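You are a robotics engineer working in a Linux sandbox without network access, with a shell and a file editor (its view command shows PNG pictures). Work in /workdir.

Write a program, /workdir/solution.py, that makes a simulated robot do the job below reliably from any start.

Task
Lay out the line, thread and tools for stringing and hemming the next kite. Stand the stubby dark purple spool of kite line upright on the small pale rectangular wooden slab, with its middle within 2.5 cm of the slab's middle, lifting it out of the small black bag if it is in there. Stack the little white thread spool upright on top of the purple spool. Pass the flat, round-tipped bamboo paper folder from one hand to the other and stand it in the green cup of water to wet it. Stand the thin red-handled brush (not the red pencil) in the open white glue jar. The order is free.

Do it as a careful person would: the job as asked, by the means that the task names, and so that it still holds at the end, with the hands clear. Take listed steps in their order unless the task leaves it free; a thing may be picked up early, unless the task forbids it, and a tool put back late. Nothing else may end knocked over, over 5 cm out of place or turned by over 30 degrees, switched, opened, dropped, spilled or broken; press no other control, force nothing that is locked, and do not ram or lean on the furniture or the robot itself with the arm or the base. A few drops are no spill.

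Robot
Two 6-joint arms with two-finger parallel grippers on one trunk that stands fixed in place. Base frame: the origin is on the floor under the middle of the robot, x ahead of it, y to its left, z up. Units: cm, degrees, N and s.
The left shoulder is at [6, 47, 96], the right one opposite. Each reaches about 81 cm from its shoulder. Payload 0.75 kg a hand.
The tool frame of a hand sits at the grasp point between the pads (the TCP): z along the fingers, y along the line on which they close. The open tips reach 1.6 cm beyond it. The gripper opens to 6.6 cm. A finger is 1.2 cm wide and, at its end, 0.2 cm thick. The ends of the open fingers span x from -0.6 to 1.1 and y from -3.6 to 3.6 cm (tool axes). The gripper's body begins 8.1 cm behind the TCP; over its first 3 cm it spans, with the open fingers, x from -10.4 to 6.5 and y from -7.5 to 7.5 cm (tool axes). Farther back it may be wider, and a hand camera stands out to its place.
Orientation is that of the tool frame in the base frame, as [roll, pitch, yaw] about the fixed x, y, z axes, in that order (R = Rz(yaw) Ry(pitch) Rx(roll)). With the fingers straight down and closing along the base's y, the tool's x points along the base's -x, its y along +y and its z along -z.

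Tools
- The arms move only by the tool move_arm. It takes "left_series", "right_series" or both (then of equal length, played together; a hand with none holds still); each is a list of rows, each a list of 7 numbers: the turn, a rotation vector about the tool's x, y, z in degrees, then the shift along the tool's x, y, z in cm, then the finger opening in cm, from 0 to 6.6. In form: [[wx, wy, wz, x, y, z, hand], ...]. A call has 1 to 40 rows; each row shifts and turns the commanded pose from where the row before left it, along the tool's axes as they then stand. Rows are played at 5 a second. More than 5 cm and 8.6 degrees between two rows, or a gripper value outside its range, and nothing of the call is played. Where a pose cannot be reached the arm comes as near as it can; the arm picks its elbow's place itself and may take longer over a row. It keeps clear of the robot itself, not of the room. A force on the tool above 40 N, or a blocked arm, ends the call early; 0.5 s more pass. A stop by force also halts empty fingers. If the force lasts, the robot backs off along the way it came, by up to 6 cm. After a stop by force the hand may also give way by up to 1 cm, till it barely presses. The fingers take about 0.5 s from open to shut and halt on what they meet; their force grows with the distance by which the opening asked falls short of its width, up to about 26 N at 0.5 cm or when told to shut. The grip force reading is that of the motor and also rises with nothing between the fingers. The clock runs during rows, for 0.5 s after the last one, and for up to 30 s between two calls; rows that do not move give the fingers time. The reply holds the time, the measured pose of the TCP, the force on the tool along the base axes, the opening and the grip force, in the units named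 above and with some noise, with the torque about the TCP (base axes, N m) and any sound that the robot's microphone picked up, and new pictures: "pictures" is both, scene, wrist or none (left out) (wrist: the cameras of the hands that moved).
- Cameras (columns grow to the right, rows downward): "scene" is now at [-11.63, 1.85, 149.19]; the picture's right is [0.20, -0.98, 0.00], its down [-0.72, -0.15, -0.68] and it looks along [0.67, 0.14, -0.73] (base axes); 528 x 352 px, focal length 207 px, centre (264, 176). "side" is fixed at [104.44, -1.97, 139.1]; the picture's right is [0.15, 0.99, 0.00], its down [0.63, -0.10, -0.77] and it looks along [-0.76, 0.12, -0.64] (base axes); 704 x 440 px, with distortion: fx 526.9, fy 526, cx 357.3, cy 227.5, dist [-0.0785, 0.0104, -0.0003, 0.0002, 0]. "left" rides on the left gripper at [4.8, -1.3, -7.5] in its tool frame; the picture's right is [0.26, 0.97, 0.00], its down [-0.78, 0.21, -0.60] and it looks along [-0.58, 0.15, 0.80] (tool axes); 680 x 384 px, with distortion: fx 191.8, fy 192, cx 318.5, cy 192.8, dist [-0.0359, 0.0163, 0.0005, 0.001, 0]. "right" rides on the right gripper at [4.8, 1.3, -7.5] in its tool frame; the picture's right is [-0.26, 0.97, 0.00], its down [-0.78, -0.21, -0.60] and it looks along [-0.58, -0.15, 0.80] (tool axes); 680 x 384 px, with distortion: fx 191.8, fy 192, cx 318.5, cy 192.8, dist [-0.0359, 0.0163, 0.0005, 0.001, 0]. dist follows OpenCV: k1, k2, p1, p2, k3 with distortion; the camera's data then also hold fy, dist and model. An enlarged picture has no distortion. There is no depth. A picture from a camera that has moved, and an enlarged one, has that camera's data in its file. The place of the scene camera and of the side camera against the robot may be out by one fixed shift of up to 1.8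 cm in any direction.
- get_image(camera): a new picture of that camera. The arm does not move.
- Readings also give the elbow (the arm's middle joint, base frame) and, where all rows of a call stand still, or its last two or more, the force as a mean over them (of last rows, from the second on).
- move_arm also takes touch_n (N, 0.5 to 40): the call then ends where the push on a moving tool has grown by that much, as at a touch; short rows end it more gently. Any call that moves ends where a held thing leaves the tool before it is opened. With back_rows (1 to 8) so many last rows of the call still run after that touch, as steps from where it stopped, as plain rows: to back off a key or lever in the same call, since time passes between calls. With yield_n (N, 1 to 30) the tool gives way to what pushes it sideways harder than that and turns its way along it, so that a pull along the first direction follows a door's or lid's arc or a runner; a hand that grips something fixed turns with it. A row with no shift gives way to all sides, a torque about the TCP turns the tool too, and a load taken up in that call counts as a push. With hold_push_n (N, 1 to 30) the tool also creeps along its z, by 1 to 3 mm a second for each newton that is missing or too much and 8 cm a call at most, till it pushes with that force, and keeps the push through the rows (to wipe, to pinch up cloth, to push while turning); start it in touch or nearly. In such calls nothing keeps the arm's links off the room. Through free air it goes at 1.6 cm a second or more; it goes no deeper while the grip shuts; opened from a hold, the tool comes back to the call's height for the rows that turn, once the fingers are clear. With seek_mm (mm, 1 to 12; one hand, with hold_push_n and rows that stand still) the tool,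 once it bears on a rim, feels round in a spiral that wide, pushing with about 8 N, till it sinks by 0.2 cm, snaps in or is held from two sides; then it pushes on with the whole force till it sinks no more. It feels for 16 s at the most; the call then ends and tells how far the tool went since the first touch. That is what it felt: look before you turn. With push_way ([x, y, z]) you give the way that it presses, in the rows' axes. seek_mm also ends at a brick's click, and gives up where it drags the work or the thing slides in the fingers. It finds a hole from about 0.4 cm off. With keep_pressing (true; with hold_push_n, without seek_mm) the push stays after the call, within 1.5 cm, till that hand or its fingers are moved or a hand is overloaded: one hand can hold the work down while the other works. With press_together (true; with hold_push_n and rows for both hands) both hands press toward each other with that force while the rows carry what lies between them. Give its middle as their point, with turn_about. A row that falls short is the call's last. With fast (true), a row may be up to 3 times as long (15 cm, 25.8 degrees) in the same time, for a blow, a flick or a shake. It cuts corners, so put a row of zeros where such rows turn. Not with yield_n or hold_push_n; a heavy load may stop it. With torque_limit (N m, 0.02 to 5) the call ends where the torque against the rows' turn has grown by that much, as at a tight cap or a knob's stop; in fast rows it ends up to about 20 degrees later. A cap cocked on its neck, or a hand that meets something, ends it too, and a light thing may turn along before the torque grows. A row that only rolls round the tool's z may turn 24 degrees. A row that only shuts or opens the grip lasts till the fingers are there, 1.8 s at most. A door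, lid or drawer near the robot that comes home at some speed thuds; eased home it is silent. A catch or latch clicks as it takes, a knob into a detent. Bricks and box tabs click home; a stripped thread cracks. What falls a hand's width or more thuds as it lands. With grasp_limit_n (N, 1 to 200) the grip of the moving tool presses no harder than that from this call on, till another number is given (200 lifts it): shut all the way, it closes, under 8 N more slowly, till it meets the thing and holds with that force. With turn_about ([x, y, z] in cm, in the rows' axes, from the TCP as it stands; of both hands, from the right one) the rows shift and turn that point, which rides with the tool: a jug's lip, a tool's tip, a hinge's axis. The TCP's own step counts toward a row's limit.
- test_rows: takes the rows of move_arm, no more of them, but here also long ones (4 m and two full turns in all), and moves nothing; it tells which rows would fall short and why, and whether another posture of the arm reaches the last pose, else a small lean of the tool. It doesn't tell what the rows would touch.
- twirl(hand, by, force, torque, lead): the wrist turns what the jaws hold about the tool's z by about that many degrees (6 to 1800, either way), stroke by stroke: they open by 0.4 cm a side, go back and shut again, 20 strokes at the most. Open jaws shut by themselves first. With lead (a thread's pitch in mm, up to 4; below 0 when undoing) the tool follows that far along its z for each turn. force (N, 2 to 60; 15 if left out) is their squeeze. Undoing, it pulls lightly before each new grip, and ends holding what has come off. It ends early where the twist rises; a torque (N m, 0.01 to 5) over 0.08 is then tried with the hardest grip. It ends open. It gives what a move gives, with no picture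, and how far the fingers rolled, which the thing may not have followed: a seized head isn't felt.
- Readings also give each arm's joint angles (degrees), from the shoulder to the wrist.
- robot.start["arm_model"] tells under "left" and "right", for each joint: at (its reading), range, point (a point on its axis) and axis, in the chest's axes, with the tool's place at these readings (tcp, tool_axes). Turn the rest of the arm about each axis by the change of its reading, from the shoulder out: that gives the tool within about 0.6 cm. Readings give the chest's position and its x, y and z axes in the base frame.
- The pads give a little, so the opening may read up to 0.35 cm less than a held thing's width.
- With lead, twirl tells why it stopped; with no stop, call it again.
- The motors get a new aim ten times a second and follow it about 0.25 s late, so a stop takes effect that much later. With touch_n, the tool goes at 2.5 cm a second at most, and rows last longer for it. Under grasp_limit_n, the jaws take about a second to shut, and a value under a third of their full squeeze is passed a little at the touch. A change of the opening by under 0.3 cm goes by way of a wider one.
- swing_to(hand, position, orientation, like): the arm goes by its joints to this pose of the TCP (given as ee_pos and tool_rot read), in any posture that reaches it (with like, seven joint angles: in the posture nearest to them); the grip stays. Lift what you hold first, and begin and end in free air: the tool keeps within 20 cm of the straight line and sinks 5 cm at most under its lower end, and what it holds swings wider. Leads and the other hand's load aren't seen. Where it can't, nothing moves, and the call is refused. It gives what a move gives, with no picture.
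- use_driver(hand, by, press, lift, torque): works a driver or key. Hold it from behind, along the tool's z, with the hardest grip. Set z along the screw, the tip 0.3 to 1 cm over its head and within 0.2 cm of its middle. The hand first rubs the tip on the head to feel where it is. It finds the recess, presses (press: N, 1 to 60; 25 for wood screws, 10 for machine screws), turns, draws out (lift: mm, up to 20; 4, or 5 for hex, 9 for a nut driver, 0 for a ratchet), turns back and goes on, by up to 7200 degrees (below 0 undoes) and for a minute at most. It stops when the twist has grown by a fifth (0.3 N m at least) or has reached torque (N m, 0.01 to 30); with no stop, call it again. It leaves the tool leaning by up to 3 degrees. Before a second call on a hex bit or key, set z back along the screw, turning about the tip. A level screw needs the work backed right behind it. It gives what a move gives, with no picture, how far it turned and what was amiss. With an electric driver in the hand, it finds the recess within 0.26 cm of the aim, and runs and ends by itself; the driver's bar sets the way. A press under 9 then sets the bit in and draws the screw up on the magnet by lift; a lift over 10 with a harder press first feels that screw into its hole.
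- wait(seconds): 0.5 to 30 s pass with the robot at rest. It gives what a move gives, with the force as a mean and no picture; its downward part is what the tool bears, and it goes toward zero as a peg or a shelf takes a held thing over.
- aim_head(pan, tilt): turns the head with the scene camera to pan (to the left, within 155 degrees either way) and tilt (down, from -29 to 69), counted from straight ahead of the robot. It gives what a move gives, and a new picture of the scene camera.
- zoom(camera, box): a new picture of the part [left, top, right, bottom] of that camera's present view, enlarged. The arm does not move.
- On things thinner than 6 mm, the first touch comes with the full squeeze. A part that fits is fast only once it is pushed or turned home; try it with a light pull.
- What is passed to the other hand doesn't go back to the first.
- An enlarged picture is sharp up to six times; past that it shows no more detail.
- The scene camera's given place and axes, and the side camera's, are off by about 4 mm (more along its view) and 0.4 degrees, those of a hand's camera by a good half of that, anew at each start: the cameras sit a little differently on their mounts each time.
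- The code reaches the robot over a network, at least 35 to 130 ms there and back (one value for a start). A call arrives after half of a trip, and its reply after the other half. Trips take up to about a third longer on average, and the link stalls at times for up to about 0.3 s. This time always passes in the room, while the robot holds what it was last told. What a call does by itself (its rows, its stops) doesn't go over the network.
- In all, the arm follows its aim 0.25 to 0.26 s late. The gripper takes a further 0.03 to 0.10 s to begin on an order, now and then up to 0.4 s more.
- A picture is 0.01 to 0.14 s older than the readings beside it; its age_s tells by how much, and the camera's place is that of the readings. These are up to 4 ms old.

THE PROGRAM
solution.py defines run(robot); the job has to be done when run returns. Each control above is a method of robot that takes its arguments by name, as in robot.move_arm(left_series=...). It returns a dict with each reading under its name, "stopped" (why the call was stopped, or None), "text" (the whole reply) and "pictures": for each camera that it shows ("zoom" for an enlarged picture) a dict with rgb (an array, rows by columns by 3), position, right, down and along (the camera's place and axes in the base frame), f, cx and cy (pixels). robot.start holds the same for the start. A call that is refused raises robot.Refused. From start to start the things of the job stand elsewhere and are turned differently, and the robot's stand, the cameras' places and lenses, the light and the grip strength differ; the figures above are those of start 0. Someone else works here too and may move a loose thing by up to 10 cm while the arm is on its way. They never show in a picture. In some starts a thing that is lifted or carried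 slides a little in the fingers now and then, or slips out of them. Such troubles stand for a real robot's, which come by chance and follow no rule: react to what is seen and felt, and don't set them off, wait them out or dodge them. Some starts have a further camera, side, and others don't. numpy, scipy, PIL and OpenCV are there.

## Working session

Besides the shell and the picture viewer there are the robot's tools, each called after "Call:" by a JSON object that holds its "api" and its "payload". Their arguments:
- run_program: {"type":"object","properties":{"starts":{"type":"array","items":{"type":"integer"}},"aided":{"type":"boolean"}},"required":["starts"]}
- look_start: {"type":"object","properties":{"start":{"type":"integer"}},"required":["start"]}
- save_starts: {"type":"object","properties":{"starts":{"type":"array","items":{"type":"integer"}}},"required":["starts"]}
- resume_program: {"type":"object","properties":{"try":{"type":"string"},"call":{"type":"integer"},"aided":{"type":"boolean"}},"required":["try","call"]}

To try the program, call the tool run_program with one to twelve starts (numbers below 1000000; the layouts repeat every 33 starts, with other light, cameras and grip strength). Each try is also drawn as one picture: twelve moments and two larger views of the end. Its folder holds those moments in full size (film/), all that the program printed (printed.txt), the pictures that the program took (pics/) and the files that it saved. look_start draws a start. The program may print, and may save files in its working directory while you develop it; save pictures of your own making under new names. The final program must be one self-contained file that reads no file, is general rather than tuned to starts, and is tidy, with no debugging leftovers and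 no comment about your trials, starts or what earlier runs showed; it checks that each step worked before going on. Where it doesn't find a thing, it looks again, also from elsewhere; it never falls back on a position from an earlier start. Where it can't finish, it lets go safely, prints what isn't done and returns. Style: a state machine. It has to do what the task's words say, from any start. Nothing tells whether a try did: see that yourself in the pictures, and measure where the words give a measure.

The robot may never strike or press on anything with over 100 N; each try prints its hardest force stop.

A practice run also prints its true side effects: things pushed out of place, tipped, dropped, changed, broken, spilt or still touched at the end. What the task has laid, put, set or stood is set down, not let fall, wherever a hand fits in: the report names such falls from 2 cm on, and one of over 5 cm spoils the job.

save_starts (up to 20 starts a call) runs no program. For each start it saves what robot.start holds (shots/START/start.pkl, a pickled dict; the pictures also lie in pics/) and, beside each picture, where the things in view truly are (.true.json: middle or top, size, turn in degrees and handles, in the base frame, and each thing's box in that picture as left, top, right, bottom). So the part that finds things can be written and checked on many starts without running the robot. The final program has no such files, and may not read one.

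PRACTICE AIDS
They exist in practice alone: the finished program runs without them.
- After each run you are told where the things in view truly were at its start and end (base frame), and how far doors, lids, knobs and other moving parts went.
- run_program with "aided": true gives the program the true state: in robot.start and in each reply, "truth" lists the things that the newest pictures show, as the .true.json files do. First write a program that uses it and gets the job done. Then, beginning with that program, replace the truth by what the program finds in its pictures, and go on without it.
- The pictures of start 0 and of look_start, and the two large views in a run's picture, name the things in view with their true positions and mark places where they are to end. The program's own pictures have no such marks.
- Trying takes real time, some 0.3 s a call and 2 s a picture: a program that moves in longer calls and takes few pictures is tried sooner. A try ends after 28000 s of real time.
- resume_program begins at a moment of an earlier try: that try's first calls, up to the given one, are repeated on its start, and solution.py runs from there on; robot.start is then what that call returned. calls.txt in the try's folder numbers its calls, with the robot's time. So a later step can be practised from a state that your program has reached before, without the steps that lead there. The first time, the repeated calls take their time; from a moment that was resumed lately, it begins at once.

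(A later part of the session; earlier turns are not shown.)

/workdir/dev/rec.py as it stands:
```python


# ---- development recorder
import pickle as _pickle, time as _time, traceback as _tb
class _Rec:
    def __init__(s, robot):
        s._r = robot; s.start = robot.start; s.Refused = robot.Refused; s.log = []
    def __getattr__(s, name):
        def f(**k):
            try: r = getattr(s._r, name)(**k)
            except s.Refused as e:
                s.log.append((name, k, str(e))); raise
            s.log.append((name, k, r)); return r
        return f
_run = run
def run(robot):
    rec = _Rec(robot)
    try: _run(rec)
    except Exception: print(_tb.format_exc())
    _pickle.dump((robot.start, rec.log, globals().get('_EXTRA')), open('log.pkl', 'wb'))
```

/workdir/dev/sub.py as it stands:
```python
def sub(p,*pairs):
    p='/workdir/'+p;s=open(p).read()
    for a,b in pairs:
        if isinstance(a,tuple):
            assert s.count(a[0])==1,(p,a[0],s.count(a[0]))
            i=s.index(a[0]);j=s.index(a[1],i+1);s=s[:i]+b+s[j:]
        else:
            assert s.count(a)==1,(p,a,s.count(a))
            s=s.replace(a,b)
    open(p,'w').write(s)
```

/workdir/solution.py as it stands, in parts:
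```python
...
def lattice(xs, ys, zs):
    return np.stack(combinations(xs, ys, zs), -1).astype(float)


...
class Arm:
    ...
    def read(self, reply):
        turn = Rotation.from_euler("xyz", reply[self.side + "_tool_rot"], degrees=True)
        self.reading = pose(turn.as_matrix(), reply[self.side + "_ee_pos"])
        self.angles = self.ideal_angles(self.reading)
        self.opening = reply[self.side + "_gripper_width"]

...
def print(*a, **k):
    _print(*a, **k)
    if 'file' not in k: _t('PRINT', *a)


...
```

```bash
cd /workdir && cat build.sh && ./build.sh final && wc -l solution.py && python -m pyflakes solution.py 2>&1 | head; awk 'length>120' solution.py | wc -l; grep -n -E "open\(|pickle|import |truth|trace|TODO|print\(" solution.py
```

```text
#!/bin/sh
# build.sh [final | experiment file]
cd /workdir
if [ "$1" = final ]; then cat src/*.py > solution.py; else cat src/*.py dev/trace.py $@ dev/rec.py > solution.py; fi
python3 -m py_compile solution.py && rm -rf __pycache__ && wc -l solution.py
1671 solution.py
1671 solution.py
python3.13: No module named pyflakes
1
7:import itertools
8:from dataclasses import dataclass
9:from enum import Enum, auto
10:from functools import cached_property
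12:import cv2
13:import numpy as np
14:from scipy import ndimage
15:from scipy.spatial import ConvexHull
16:from scipy.spatial.transform import Rotation
1340:                print(f"Setback: {setback}")
1577:            print(f"Could not clear the hands: {setback}")
1579:            print(f"Not done: {step.wording}")
1581:            print("All done.")
```

```bash
cd /workdir && awk 'length>120 {print FILENAME": "FNR": "$0}' src/*.py; cat > /tmp/unused.py <<'E'
import ast,re,collections
s=open('solution.py').read()
t=ast.parse(s)
defs=set()
for n in ast.walk(t):
    if isinstance(n,(ast.FunctionDef,ast.ClassDef)): defs.add(n.name)
    if isinstance(n,ast.Attribute) and isinstance(n.ctx,ast.Store): defs.add(n.attr)
for n in t.body:
    if isinstance(n,ast.Assign):
        for x in ast.walk(n):
            if isinstance(x,ast.Name) and isinstance(x.ctx,ast.Store): defs.add(x.id)
    if isinstance(n,(ast.Import,ast.ImportFrom)):
        for a in n.names: defs.add(a.asname or a.name)
loads=collections.Counter()
for n in ast.walk(t):
    if isinstance(n,ast.Name) and isinstance(n.ctx,ast.Load): loads[n.id]+=1
    if isinstance(n,ast.Attribute) and isinstance(n.ctx,ast.Load): loads[n.attr]+=1
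print('unused',[d for d in defs if not loads[d] and not d.startswith('__')])
for f in ast.walk(t):
    if isinstance(f,ast.FunctionDef):
        st={x.id for x in ast.walk(f) if isinstance(x,ast.Name) and isinstance(x.ctx,ast.Store)}|{a.arg for a in f.args.args}
        ld={x.id for x in ast.walk(f) if isinstance(x,ast.Name) and isinstance(x.ctx,ast.Load)}
        u=st-ld-{'_','self'}
        if u: print(f.name,u)
E
python /tmp/unused.py; grep -n "#" solution.py | head -80
```

```text
src/50_things.py: 175:                  [(lattice([-5.5, 5.5], [-8, 8], [0.45]), "pale", 1), (lattice([-5.5, 5.5], [-8, 8], [-0.45]), None, 0.3)],
unused ['pick', 'unsnag', 'hand_over', 'return_bag', 'choose', 'unbag', 'recover']
21:TABLE = 71.8  # height given to the table top; the hands learn where that is for them
24:# ---------------------------------------------------------------- geometry
123:# ---------------------------------------------------------------- arms
126:EMPTY = 0.12  # jaws that shut to less than this hold nothing
127:FINGERTIP = 1.6  # how far the tips reach beyond the TCP
128:PAD_MIDDLE = 0.3  # tool x of the pads' middle line
129:PLATE_FRONT, PLATE_HEIGHT = 18.5, 83.5  # the edge of the plate that bears the arms
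152:    # Joint offsets, sag of four joints, tool shift and turn, table shift, turn and scale.
166:        # How far the command leads each joint while that turns backward and forward.
176:        self.limits[0, [2, 4]] = 10 * DEG, 15 * DEG  # off the straight elbow and wrist
281:# ---------------------------------------------------------------- pictures
283:# From red, green and blue to brightness, red over blue, and green over both.
286:# Colours as boxes (lowest, highest) of those three, in logarithms and counted from the table's.
302:BURNT = 248  # pixel values above this have lost their colour
388:            if name == "pale":  # strong light can burn it out to white
449:    LEVELS = ((CELL, 0.4, 1.6), (CELL / 2, 0.18, 0.9))  # cell, finest and coarsest grain
468:                self.top = ndimage.maximum_filter(shown, (17, 3)) > 0  # it runs on under the robot's plate
558:# ---------------------------------------------------------------- the robot
718:# ---------------------------------------------------------------- the things
848:                if self.is_stick:  # off the slab, its colour must end at both of its sides somewhere
1035:            margin -= 0.1  # the bag may hide nearly all of it
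1068:# ---------------------------------------------------------------- planning
1070:HOVER = 7.0  # how far above a grip the hand stops to look
1071:RETREAT = 7.0  # how far a hand draws back from what it has let go
1128:    # The second hand takes the folder's square end, in line with it and by its flat faces.
1133:        self.snagged = []  # the lines on which the jaws closed when the bag came along
1159:            side = -1 if bag.holds(thing) else 1  # both fingers belong on the spool's side of the wall
1162:            costs += 0.6 * np.maximum(turns[:, 0, 0], 0)  # so that the hand's motor doesn't hide the bag
1229:        costs += 2.5 * np.maximum((tools[:, :3, 2] * sight)[:, :2].sum(1), 0) ** 2  # such a hand blocks the view
1266:# ---------------------------------------------------------------- the job
1291:    holds: tuple  # where along its axis it may be held for that, the best place first
1328:        self.step = self.arm = self.grasp = self.carry = None  # the step in hand, and how it is to go
1329:        self.grip = None  # the pose of the held thing in the tool frame of self.arm
1330:        self.giver = None  # the arm that has passed the folder on
1347:    # ---- states
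1424:        if bag.holds(thing):  # fingers that spread over the spool's top push the bag's wall aside
1583:    # ---- what the states share
1608:        elif self.bench.bag.touches(thing):  # the nearer the bag's wall, the shallower the grip
```

```bash
cd /workdir && sed -n 170,180p src/50_things.py; sed -n 1266,1671p solution.py
```

```text
                                      (lying(circle(12)[:15]), [(-waist * X, colour)])])


def make_things():
    slab = Thing("slab", 0.55,
                 [(lattice([-5.5, 5.5], [-8, 8], [0.45]), "pale", 1), (lattice([-5.5, 5.5], [-8, 8], [-0.45]), None, 0.3)],
                 [(about(Z, circle(8)), [(4 * X + 6 * Y, "pale"), (-4 * X, "pale")])])
    cup = Thing("cup", 0.35,
                [(turned((3.1, -4.25), (3.85, 4.25)), "green", 1), (turned((3.8, 4.25)), "green", 1)],
                [([np.eye(3)], [(-3 * Z, "green")])])
    jar = Thing("glue jar", 0.38,
# ---------------------------------------------------------------- the job

class State(Enum):
    START = auto()
    SURVEY = auto()
    SEARCH = auto()
    CHOOSE = auto()
    PICK = auto()
    UNBAG = auto()
    UNSNAG = auto()
    RETURN_BAG = auto()
    HAND_OVER = auto()
    PLACE = auto()
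    SET_ASIDE = auto()
    RECOVER = auto()
    FINISH = auto()


@dataclass
class Step:
    """One thing that is to stand on or in another."""

    thing: Thing
    target: Thing
    wording: str
    holds: tuple  # where along its axis it may be held for that, the best place first
    tries: int = 0

    def holds_good(self):
        thing, target = self.thing, self.target
        if not (thing.seen and target.seen and thing.stands):
            return False
        off = thing.place - target.top
        if thing.is_stick:
            return length(off[:2]) < target.half[0] + 0.5 and off[2] < 2
        return length(off[:2]) < min(2, target.half[0] / 2) and abs(off[2] - thing.half[2]) < 0.7


def centred(grip):
    """A thing's pose in the tool frame, once the fingers have pushed its axis into their middle."""
    axis = grip[:3, 2]
    return pose(rot(np.cross(axis, unit(axis * [1, 0, 1]))) @ grip[:3, :3], grip[:3, 3] * [1, 0, 1])


class Worker:
    """The state machine. Each state is a method of the same name that returns the next state."""

    MOST_TRIES, MOST_NEW_PLANS, MOST_SETBACKS, MOST_STATES = 6, 5, 14, 200
    PARK = {"left": pose(hand_turn(-75 * DEG, 20 * DEG), [38, 42, 100]),
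            "right": pose(hand_turn(70 * DEG, 20 * DEG), [42, -37, 100])}
    LOOKOUTS = {"left": pose(hand_turn([-110 * DEG, 0], [0, -5 * DEG]), [[46, 24, 96], [40, 12, 95]]),
                "right": pose(hand_turn([0, 60 * DEG], [-5 * DEG, 5 * DEG]), [[38, -8, 94], [54, -18, 94]])}

    def __init__(self, robot):
        self.rig = Rig(robot)
        self.arms = list(self.rig.arms.values())
        self.bench = bench = Bench(self.rig)
        self.planner = Planner(bench)
        self.steps = [Step(bench.brush, bench.jar, "standing the brush in the glue jar", (4, 2.5, 5.5, 7)),
                      Step(bench.folder, bench.cup, "passing the paper folder and standing it in the cup", (5, 4, 6)),
                      Step(bench.purple, bench.slab, "standing the purple spool on the slab", (0.5,)),
                      Step(bench.white, bench.purple, "stacking the white spool on the purple one", (0.5,))]
        self.step = self.arm = self.grasp = self.carry = None  # the step in hand, and how it is to go
        self.grip = None  # the pose of the held thing in the tool frame of self.arm
        self.giver = None  # the arm that has passed the folder on
        self.searched = False
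        self.new_plans = self.setbacks = self.bag_pushes = 0

    def work(self):
        state = State.START
        for _ in range(self.MOST_STATES):
            try:
                state = getattr(self, state.name.lower())()
            except Setback as setback:
                print(f"Setback: {setback}")
                self.setbacks += 1
                state = State.RECOVER if self.setbacks < self.MOST_SETBACKS else State.FINISH
            if state is State.FINISH:
                break
        self.finish()

    # ---- states

    def start(self):
        """Clears the view, maps the table and lets each hand find itself on that map."""
        rig, slab = self.rig, self.bench.slab
        for arm in self.arms:
            rig.swing(arm, self.PARK[arm.side])
        view = rig.map_table()
        if self.bench.locate(slab, [view]):
            sight = view.pose[:3, 3] - slab.place
            _, by_size = slab.fit([view], slab.pose, [0.1, 0.1, 3, 0, 0, 0], pose(np.c_[X, Y, sight / sight[2]]), 0.1)
            rig.lower_head(view, by_size[2, 3] - slab.place[2] + 0.2)
        for arm in self.arms:
            rig.find_mount(arm)
        self.survey()
        return State.SEARCH

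    def survey(self):
        """Finds everything afresh, with the hands out of the way."""
        for arm in self.arms:
            self.park(arm)
        hands = [self.rig.hand_view(arm) for arm in self.arms]
        views = [self.rig.scene_view(), *hands]
        for thing in self.bench.things:
            thing.seen = self.bench.locate(thing, views)
        spools = [thing for thing in (self.bench.purple, self.bench.white) if thing.seen]
        self.bench.bag.locate(views, [apply(thing.pose, thing.corners) for thing in spools])
        self.searched, self.new_plans = False, 0
        return State.CHOOSE

    def search(self):
        """Looks down on the table from several places, for whatever has not been seen."""
        self.searched = True
        for arm in self.arms:
            for lookout in self.LOOKOUTS[arm.side]:
                self.go(arm, lookout, OPEN)
                view = self.rig.hand_view(arm)
                for thing in self.bench.things:
                    thing.seen = thing.seen or self.bench.locate(thing, [view], margin=0.1)
        return State.CHOOSE

    def choose(self):
        """Takes up the first open step for which there is a way."""
        steps = [step for step in self.open_steps() if step.tries < self.MOST_TRIES]
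        if not self.searched and not all(step.thing.seen and step.target.seen for step in steps):
            return State.SEARCH
        waiting = [step.thing for step in self.open_steps()]
        steps = [step for step in steps if step.thing.seen and step.target.seen and step.target not in waiting]
        for options in (self.direct_options, self.detour_options):
            for step in steps:
                grasp, arm, carry = min(options(step), key=lambda option: option[0].cost)
                if grasp:
                    self.step, self.arm, self.grasp, self.carry = step, arm, grasp.pose, carry
                    return State.PICK
        return State.RETURN_BAG if self.bench.bag.astray() and self.bag_pushes < 3 else State.FINISH

    def pick(self):
        """Comes down on the thing in stages, looking at each, then grips and lifts it."""
        rig, arm, thing, bag = self.rig, self.arm, self.step.thing, self.bench.bag
        planned, opening = thing.pose, self.planner.pick_opening(thing)
        tips = apply(self.grasp, hand_parts(opening)[0])[:, 2].min()

        def above(height):
            veer = about(Z, np.cross(planned[:3, 2], thing.pose[:3, 2])[2])
            return pose(veer, [*thing.place[:2], planned[2, 3] + height]) @ shifted(self.grasp, -planned[:3, 3])

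        def over_top(gap):
            return above(max(0, apply(thing.pose, thing.corners)[:, 2].max() + gap - tips))

        self.go(arm, above(HOVER), OPEN)
        if self.look(arm, thing):
            return State.CHOOSE
        rig.move(arm, [over_top(2.5 if bag.touches(thing) else 1.2)], 8, opening)
        if self.look(arm, thing):
            return State.CHOOSE
        self.step.tries += 1
        gap = 0.3
        if bag.holds(thing):  # fingers that spread over the spool's top push the bag's wall aside
            rig.grip(arm, 1.5)
            rig.move(arm, [over_top(0.55)], 4)
            rig.settle(arm, over_top(0.55))
            rig.grip(arm, 2.5, 3.5, opening)
            gap = 1.1 if self.look(arm, thing) else 0.55
        rig.move(arm, [over_top(gap), over_top(-1.2)], 4, touching=thing.is_stick)
        if (arm.pose - over_top(-1.2))[2, 3] > 0.6:
            rig.move(arm, [shifted(arm.pose, 3 * Z)], 6)
            raise Setback(f"a finger could not get down beside the {thing.name}")
        if not thing.is_stick:
            rig.move(arm, [above(0)], 4)
        rig.settle(arm, above(0), 0.25)
        rig.grip(arm, 0, 0)
        if not max(EMPTY, thing.width - 0.9) < arm.opening < thing.width + 0.4:
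            raise Setback(f"the fingers missed the {thing.name}")
        self.grip = centred(inv(arm.pose) @ thing.pose)
        if bag.touches(thing):
            return State.UNBAG
        rig.move(arm, [shifted(arm.pose, 3 * Z)], 6)
        return self.carry

    def unbag(self):
        """Lifts the spool over the bag's rim and sways it. If the bag sways too, it sets it back."""
        rig, arm, thing, bag = self.rig, self.arm, self.step.thing, self.bench.bag
        start, charts = arm.pose, []
        for way in (6.5 * Z, 7 * Z + 3.5 * Y, 7 * Z):
            rig.move(arm, [shifted(start, way)], 4)
            view = rig.scene_view(bag.place, tiles=1, focal=1000)
            charts.append(bag.chart([view], [apply(arm.pose @ self.grip, thing.corners)]))
            if len(charts) > 1 and not bag.stirred(*charts[-2:]):
                return self.carry
        rig.move(arm, [start], 4, touching=True)
        self.let_go(arm)
        self.planner.snagged.append(start[:3, 1])
        return State.UNSNAG

    def unsnag(self):
        """Slides one open finger down between the spool and the bag, to part them."""
        rig, arm, thing, bag = self.rig, self.arm, self.step.thing, self.bench.bag
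        self.look(arm, thing)
        opening, across = thing.width + 1.2, bearing(thing.place - bag.place) + circle(180) + 90 * DEG
        poke = self.planner.poking(arm, thing.top - 2.5 * Z, across, opening, [6 * Z], thing)
        if poke:
            self.go(arm, shifted(poke.pose, 6 * Z), opening)
            rig.move(arm, [poke.pose], 3)
            self.let_go(arm)
        return State.SURVEY

    def return_bag(self):
        """Draws the bag back to where it was, with the fingertips inside its wall."""
        bag, opening = self.bench.bag, 2.0
        self.bag_pushes += 1
        ahead = unit(bag.home - bag.place)
        tips, way = bag.place + 3 * ahead + (0.8 - Bag.WAIST) * Z, bag.home - bag.place + ahead
        poke, arm = min([(self.planner.poking(arm, tips, bearing(ahead) + circle(90), opening, [6 * Z, way]), arm)
                         for arm in self.arms], key=lambda option: option[0].cost)
        if poke:
            self.go(arm, shifted(poke.pose, 6 * Z), opening)
            self.rig.hand_view(arm)
            for stop in (0 * Z, way, way - ahead + 6 * Z):
                self.rig.move(arm, [shifted(poke.pose, stop)], 4)
        return State.SURVEY

    def hand_over(self):
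        """Holds the folder out; the other hand takes its free end, and the first lets go."""
        rig, planner, giver, folder = self.rig, self.planner, self.arm, self.bench.folder
        taker = self.other(giver)
        self.look(giver)
        meeting = planner.placing(giver, folder, self.grip, planner.meetings(giver, taker))
        if not meeting or planner.room_between_hands(inv(self.grip)[None])[0] < 0.7:
            return State.SET_ASIDE
        self.go(giver, meeting.pose @ inv(self.grip))
        end = planner.END_GRIPS[planner.taking_effort(taker, meeting.pose @ planner.END_GRIPS).argmin()]

        def before_end(distance):
            return giver.pose @ self.grip @ end @ pose(place=-distance * Z)

        rig.move(taker, planner.way(taker, before_end(RETREAT + 6), OPEN) + [before_end(RETREAT)], opening=OPEN)
        self.look(taker)
        rig.move(taker, [before_end(4.5)], 8, 4)
        self.look(taker)
        rig.move(taker, [before_end(3.8), before_end(0)], 5)
        rig.settle(taker, before_end(0), 0.2)
        rig.grip(taker, 1.5, 0, 0)
        if not 0.2 < taker.opening < 1.3:
            raise Setback("the other hand missed the paper folder")
        self.grip = inv(taker.pose) @ giver.pose @ self.grip
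        self.arm, self.giver, self.carry = taker, giver, State.PLACE
        self.let_go(giver)
        return State.PLACE

    def place(self):
        """Brings the thing over its target, lowers it while the target stays put, and lets go."""
        rig, arm, thing, target = self.rig, self.arm, self.step.thing, self.step.target
        goal = self.planner.placing(arm, thing, self.grip, self.planner.goals(thing, target))
        if not goal:
            return State.SET_ASIDE
        planned = target.place

        def tool(share):
            return shifted(goal.pose, target.place - planned + share * goal.way) @ inv(self.grip)

        self.go(arm, tool(1))
        if self.look(arm, target):
            return State.PLACE
        rig.move(arm, [tool(0.85), tool(0.6 if thing.is_stick else 0.25)], 5)
        if self.look(arm, refit=not thing.is_stick):
            rig.move(arm, [shifted(arm.pose, 0.5 * goal.way)], 8)
            return State.PLACE
        rig.move(arm, [tool(0)], 4 if thing.is_stick else 2.5, touching=True)
        self.let_go(arm)
        return State.SURVEY

    def set_aside(self):
        """Puts the held thing down on a free part of the table."""
        arm, thing = self.arm, self.step.thing
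        spot = self.planner.placing(arm, thing, self.grip, self.planner.spare_places(arm, thing))
        tool = (spot.pose if spot else thing.pose) @ inv(self.grip)
        tool = shifted(tool, Z * max(0, TABLE - apply(tool, np.vstack(hand_parts(thing.width)))[:, 2].min()))
        self.go(arm, shifted(tool, 4 * Z))
        self.rig.move(arm, [tool], 3, touching=True)
        self.let_go(arm)
        return State.SURVEY

    def recover(self):
        """Frees the empty hands, and carries on with what is still held."""
        if self.rig.table is None:
            return State.START
        if self.grip is not None:
            self.rig.grip(self.arm, 0, 0)
            if self.arm.opening < EMPTY:
                self.grip = None
        for arm in sorted(self.arms, key=self.holds):
            if not self.holds(arm) and arm.jaws < OPEN:
                self.let_go(arm)
            elif not arm.aim_known:
                self.rig.move(arm, [shifted(arm.pose, 3 * Z)], 6)
            if not arm.aim_known:
                self.rig.swing(arm, arm.pose)
        if self.grip is None:
            return State.SURVEY
        self.step.tries += 1
        return self.carry if self.step.tries < self.MOST_TRIES else State.SET_ASIDE

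    def finish(self):
        """Leaves the hands empty and clear, and says what is not done."""
        try:
            if self.grip is not None:
                self.set_aside()
            for arm in self.arms:
                self.park(arm)
        except Setback as setback:
            print(f"Could not clear the hands: {setback}")
        for step in self.open_steps():
            print(f"Not done: {step.wording}")
        if not self.open_steps():
            print("All done.")

    # ---- what the states share

    def open_steps(self):
        return [step for step in self.steps
                if not step.holds_good() or step.thing is self.bench.folder and not self.giver]

    def other(self, arm):
        return self.arms[1 - self.arms.index(arm)]

    def holds(self, arm):
        return arm is self.arm and self.grip is not None

    def arms_for(self, thing):
        """A folder that has been passed on stays with the second hand."""
        return [self.other(self.giver)] if thing is self.bench.folder and self.giver else self.arms

    def direct_options(self, step):
        """Ways to do a step in one go, each as (grasp, arm, the state after the pick)."""
        planner, thing, holds = self.planner, step.thing, step.holds
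        if thing is self.bench.folder and not self.giver:
            taker, giver = sorted(self.arms, key=lambda arm: length(arm.shoulder - step.target.place))
            meetings = planner.meetings(giver, taker)
            return [(planner.picking(giver, thing, (-2, -1, -3, 0, -4, -5), meetings, True), giver, State.HAND_OVER)]
        if not thing.is_stick and not thing.stands:
            holds = (0,)
        elif self.bench.bag.touches(thing):  # the nearer the bag's wall, the shallower the grip
            holds = (np.clip(2.9 - abs(self.bench.bag.gap(thing.place) + 0.5), 0.2, 1.5),)
        goals = planner.goals(thing, step.target)
        return [(planner.picking(arm, thing, holds, goals), arm, State.PLACE) for arm in self.arms_for(thing)]

    def detour_options(self, step):
        """Ways to lay a thing elsewhere, from where its step may be done."""
        planner, thing = self.planner, step.thing
        holds = (0, -2, 2, -4, 4, 6) if thing.is_stick else (0.5,)
        return [(planner.picking(arm, thing, holds, planner.spare_places(arm, thing)), arm, State.SET_ASIDE)
                for arm in self.arms_for(thing)]

    def park(self, arm):
        if length((arm.pose - self.PARK[arm.side])[:3, 3]) > 7 or arm.jaws < OPEN:
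            self.rig.move(arm, self.planner.way(arm, self.PARK[arm.side], OPEN), opening=OPEN)

    def go(self, arm, target, opening=None):
        """Takes a hand to a pose by a clear way, once the other is parked."""
        self.park(self.other(arm))
        if self.holds(arm):
            self.rig.move(arm, self.planner.way(arm, target, arm.opening, self.step.thing, self.grip), 13)
        else:
            self.rig.move(arm, self.planner.way(arm, target, OPEN), opening=opening)

    def look(self, arm, needed=None, refit=True):
        """Looks from a hand and from the head; tells whether what has moved calls for a new plan."""
        middle = arm.pose[:3, 3] if needed is None else (arm.pose[:3, 3] + needed.place) / 2
        hand = self.rig.hand_view(arm)
        views = [self.rig.scene_view(middle, tiles=1, focal=1000), hand]
        held = None if self.grip is None else self.step.thing
        if held and self.arm.opening < EMPTY:
            raise Setback(f"the {held.name} has slipped out")
        slid = bool(held and refit and self.refit_grip(views))
        moved = self.bench.review(views, needed, held) or slid
        self.new_plans += moved
        return moved and self.new_plans <= self.MOST_NEW_PLANS

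    def refit_grip(self, views):
        """Sees how the held thing sits between the fingers; tells whether it has slid much."""
        thing, tool, before = self.step.thing, self.arm.pose, self.grip
        pads = tool @ pose(place=[PAD_MIDDLE, 0, 1])
        best = thing.fit(views, tool @ self.grip, [0.2, 0.12, 0.2, 0.01, 0.015, 0.01], pads)
        for swivel in (0, -20, 20, -40, 40):
            guess = pads @ pose(about(Y, swivel * DEG)) @ inv(pads) @ tool @ self.grip
            match, at = thing.fit(views, guess, [0.4, 0.15, 0.4, 0.02, 0.1, 0.02], pads, 0.3)
            best = best_fit([best, (match - 0.12, at)])
            if best[0] > 0.45:
                break
        if best[0] > 0.25:
            self.grip = inv(tool) @ best[1]
        return length(difference(self.grip, before) * [1, 1, 1, 8, 8, 8]) > 1.5

    def let_go(self, arm):
        """Opens the fingers gently and draws the hand clear."""
        thing = self.step.thing
        if self.holds(arm):
            thing.pose, self.grip = arm.pose @ self.grip, None
        wide = max(arm.opening, self.planner.release_opening(thing))
        self.rig.grip(arm, min(arm.opening + 0.7, wide), wide)
        self.rig.move(arm, [shifted(arm.pose, self.planner.way_out(thing, arm.pose))], 8)


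def run(robot):
    Worker(robot).work()
```

```bash
cd /workdir && python - <<'E'
exec(open('dev/sub.py').read())
sub('src/50_things.py',('''[(lattice([-5.5, 5.5], [-8, 8], [0.45]), "pale", 1), (lattice([-5.5, 5.5], [-8, 8], [-0.45]), None, 0.3)],''','''[(lattice([-5.5, 5.5], [-8, 8], [0.45]), "pale", 1),
                  (lattice([-5.5, 5.5], [-8, 8], [-0.45]), None, 0.3)],'''))
E
./build.sh final; cp -r src keep/src_020; cp solution.py keep/final_020.py; head -22 solution.py; md5sum solution.py
```

```text
1672 solution.py
"""Lays out the line, thread, paper folder and glue brush for the next kite.

Lengths are in cm and angles in radians, unless a name or a comment says degrees.
Everything is placed in one frame, that of the table as the scene camera sees it. Each hand
finds its own true pose in that frame by matching the wood grain in its camera's pictures.
"""
import itertools
from dataclasses import dataclass
from enum import Enum, auto
from functools import cached_property

import cv2
import numpy as np
from scipy import ndimage
from scipy.spatial import ConvexHull
from scipy.spatial.transform import Rotation

SIDES = ("left", "right")
X, Y, Z = np.eye(3)
DEG = np.pi / 180
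TABLE = 71.8  # height given to the table top; the hands learn where that is for them

ec1cf1068b03f3744942f8c268b81b7f  solution.py
```

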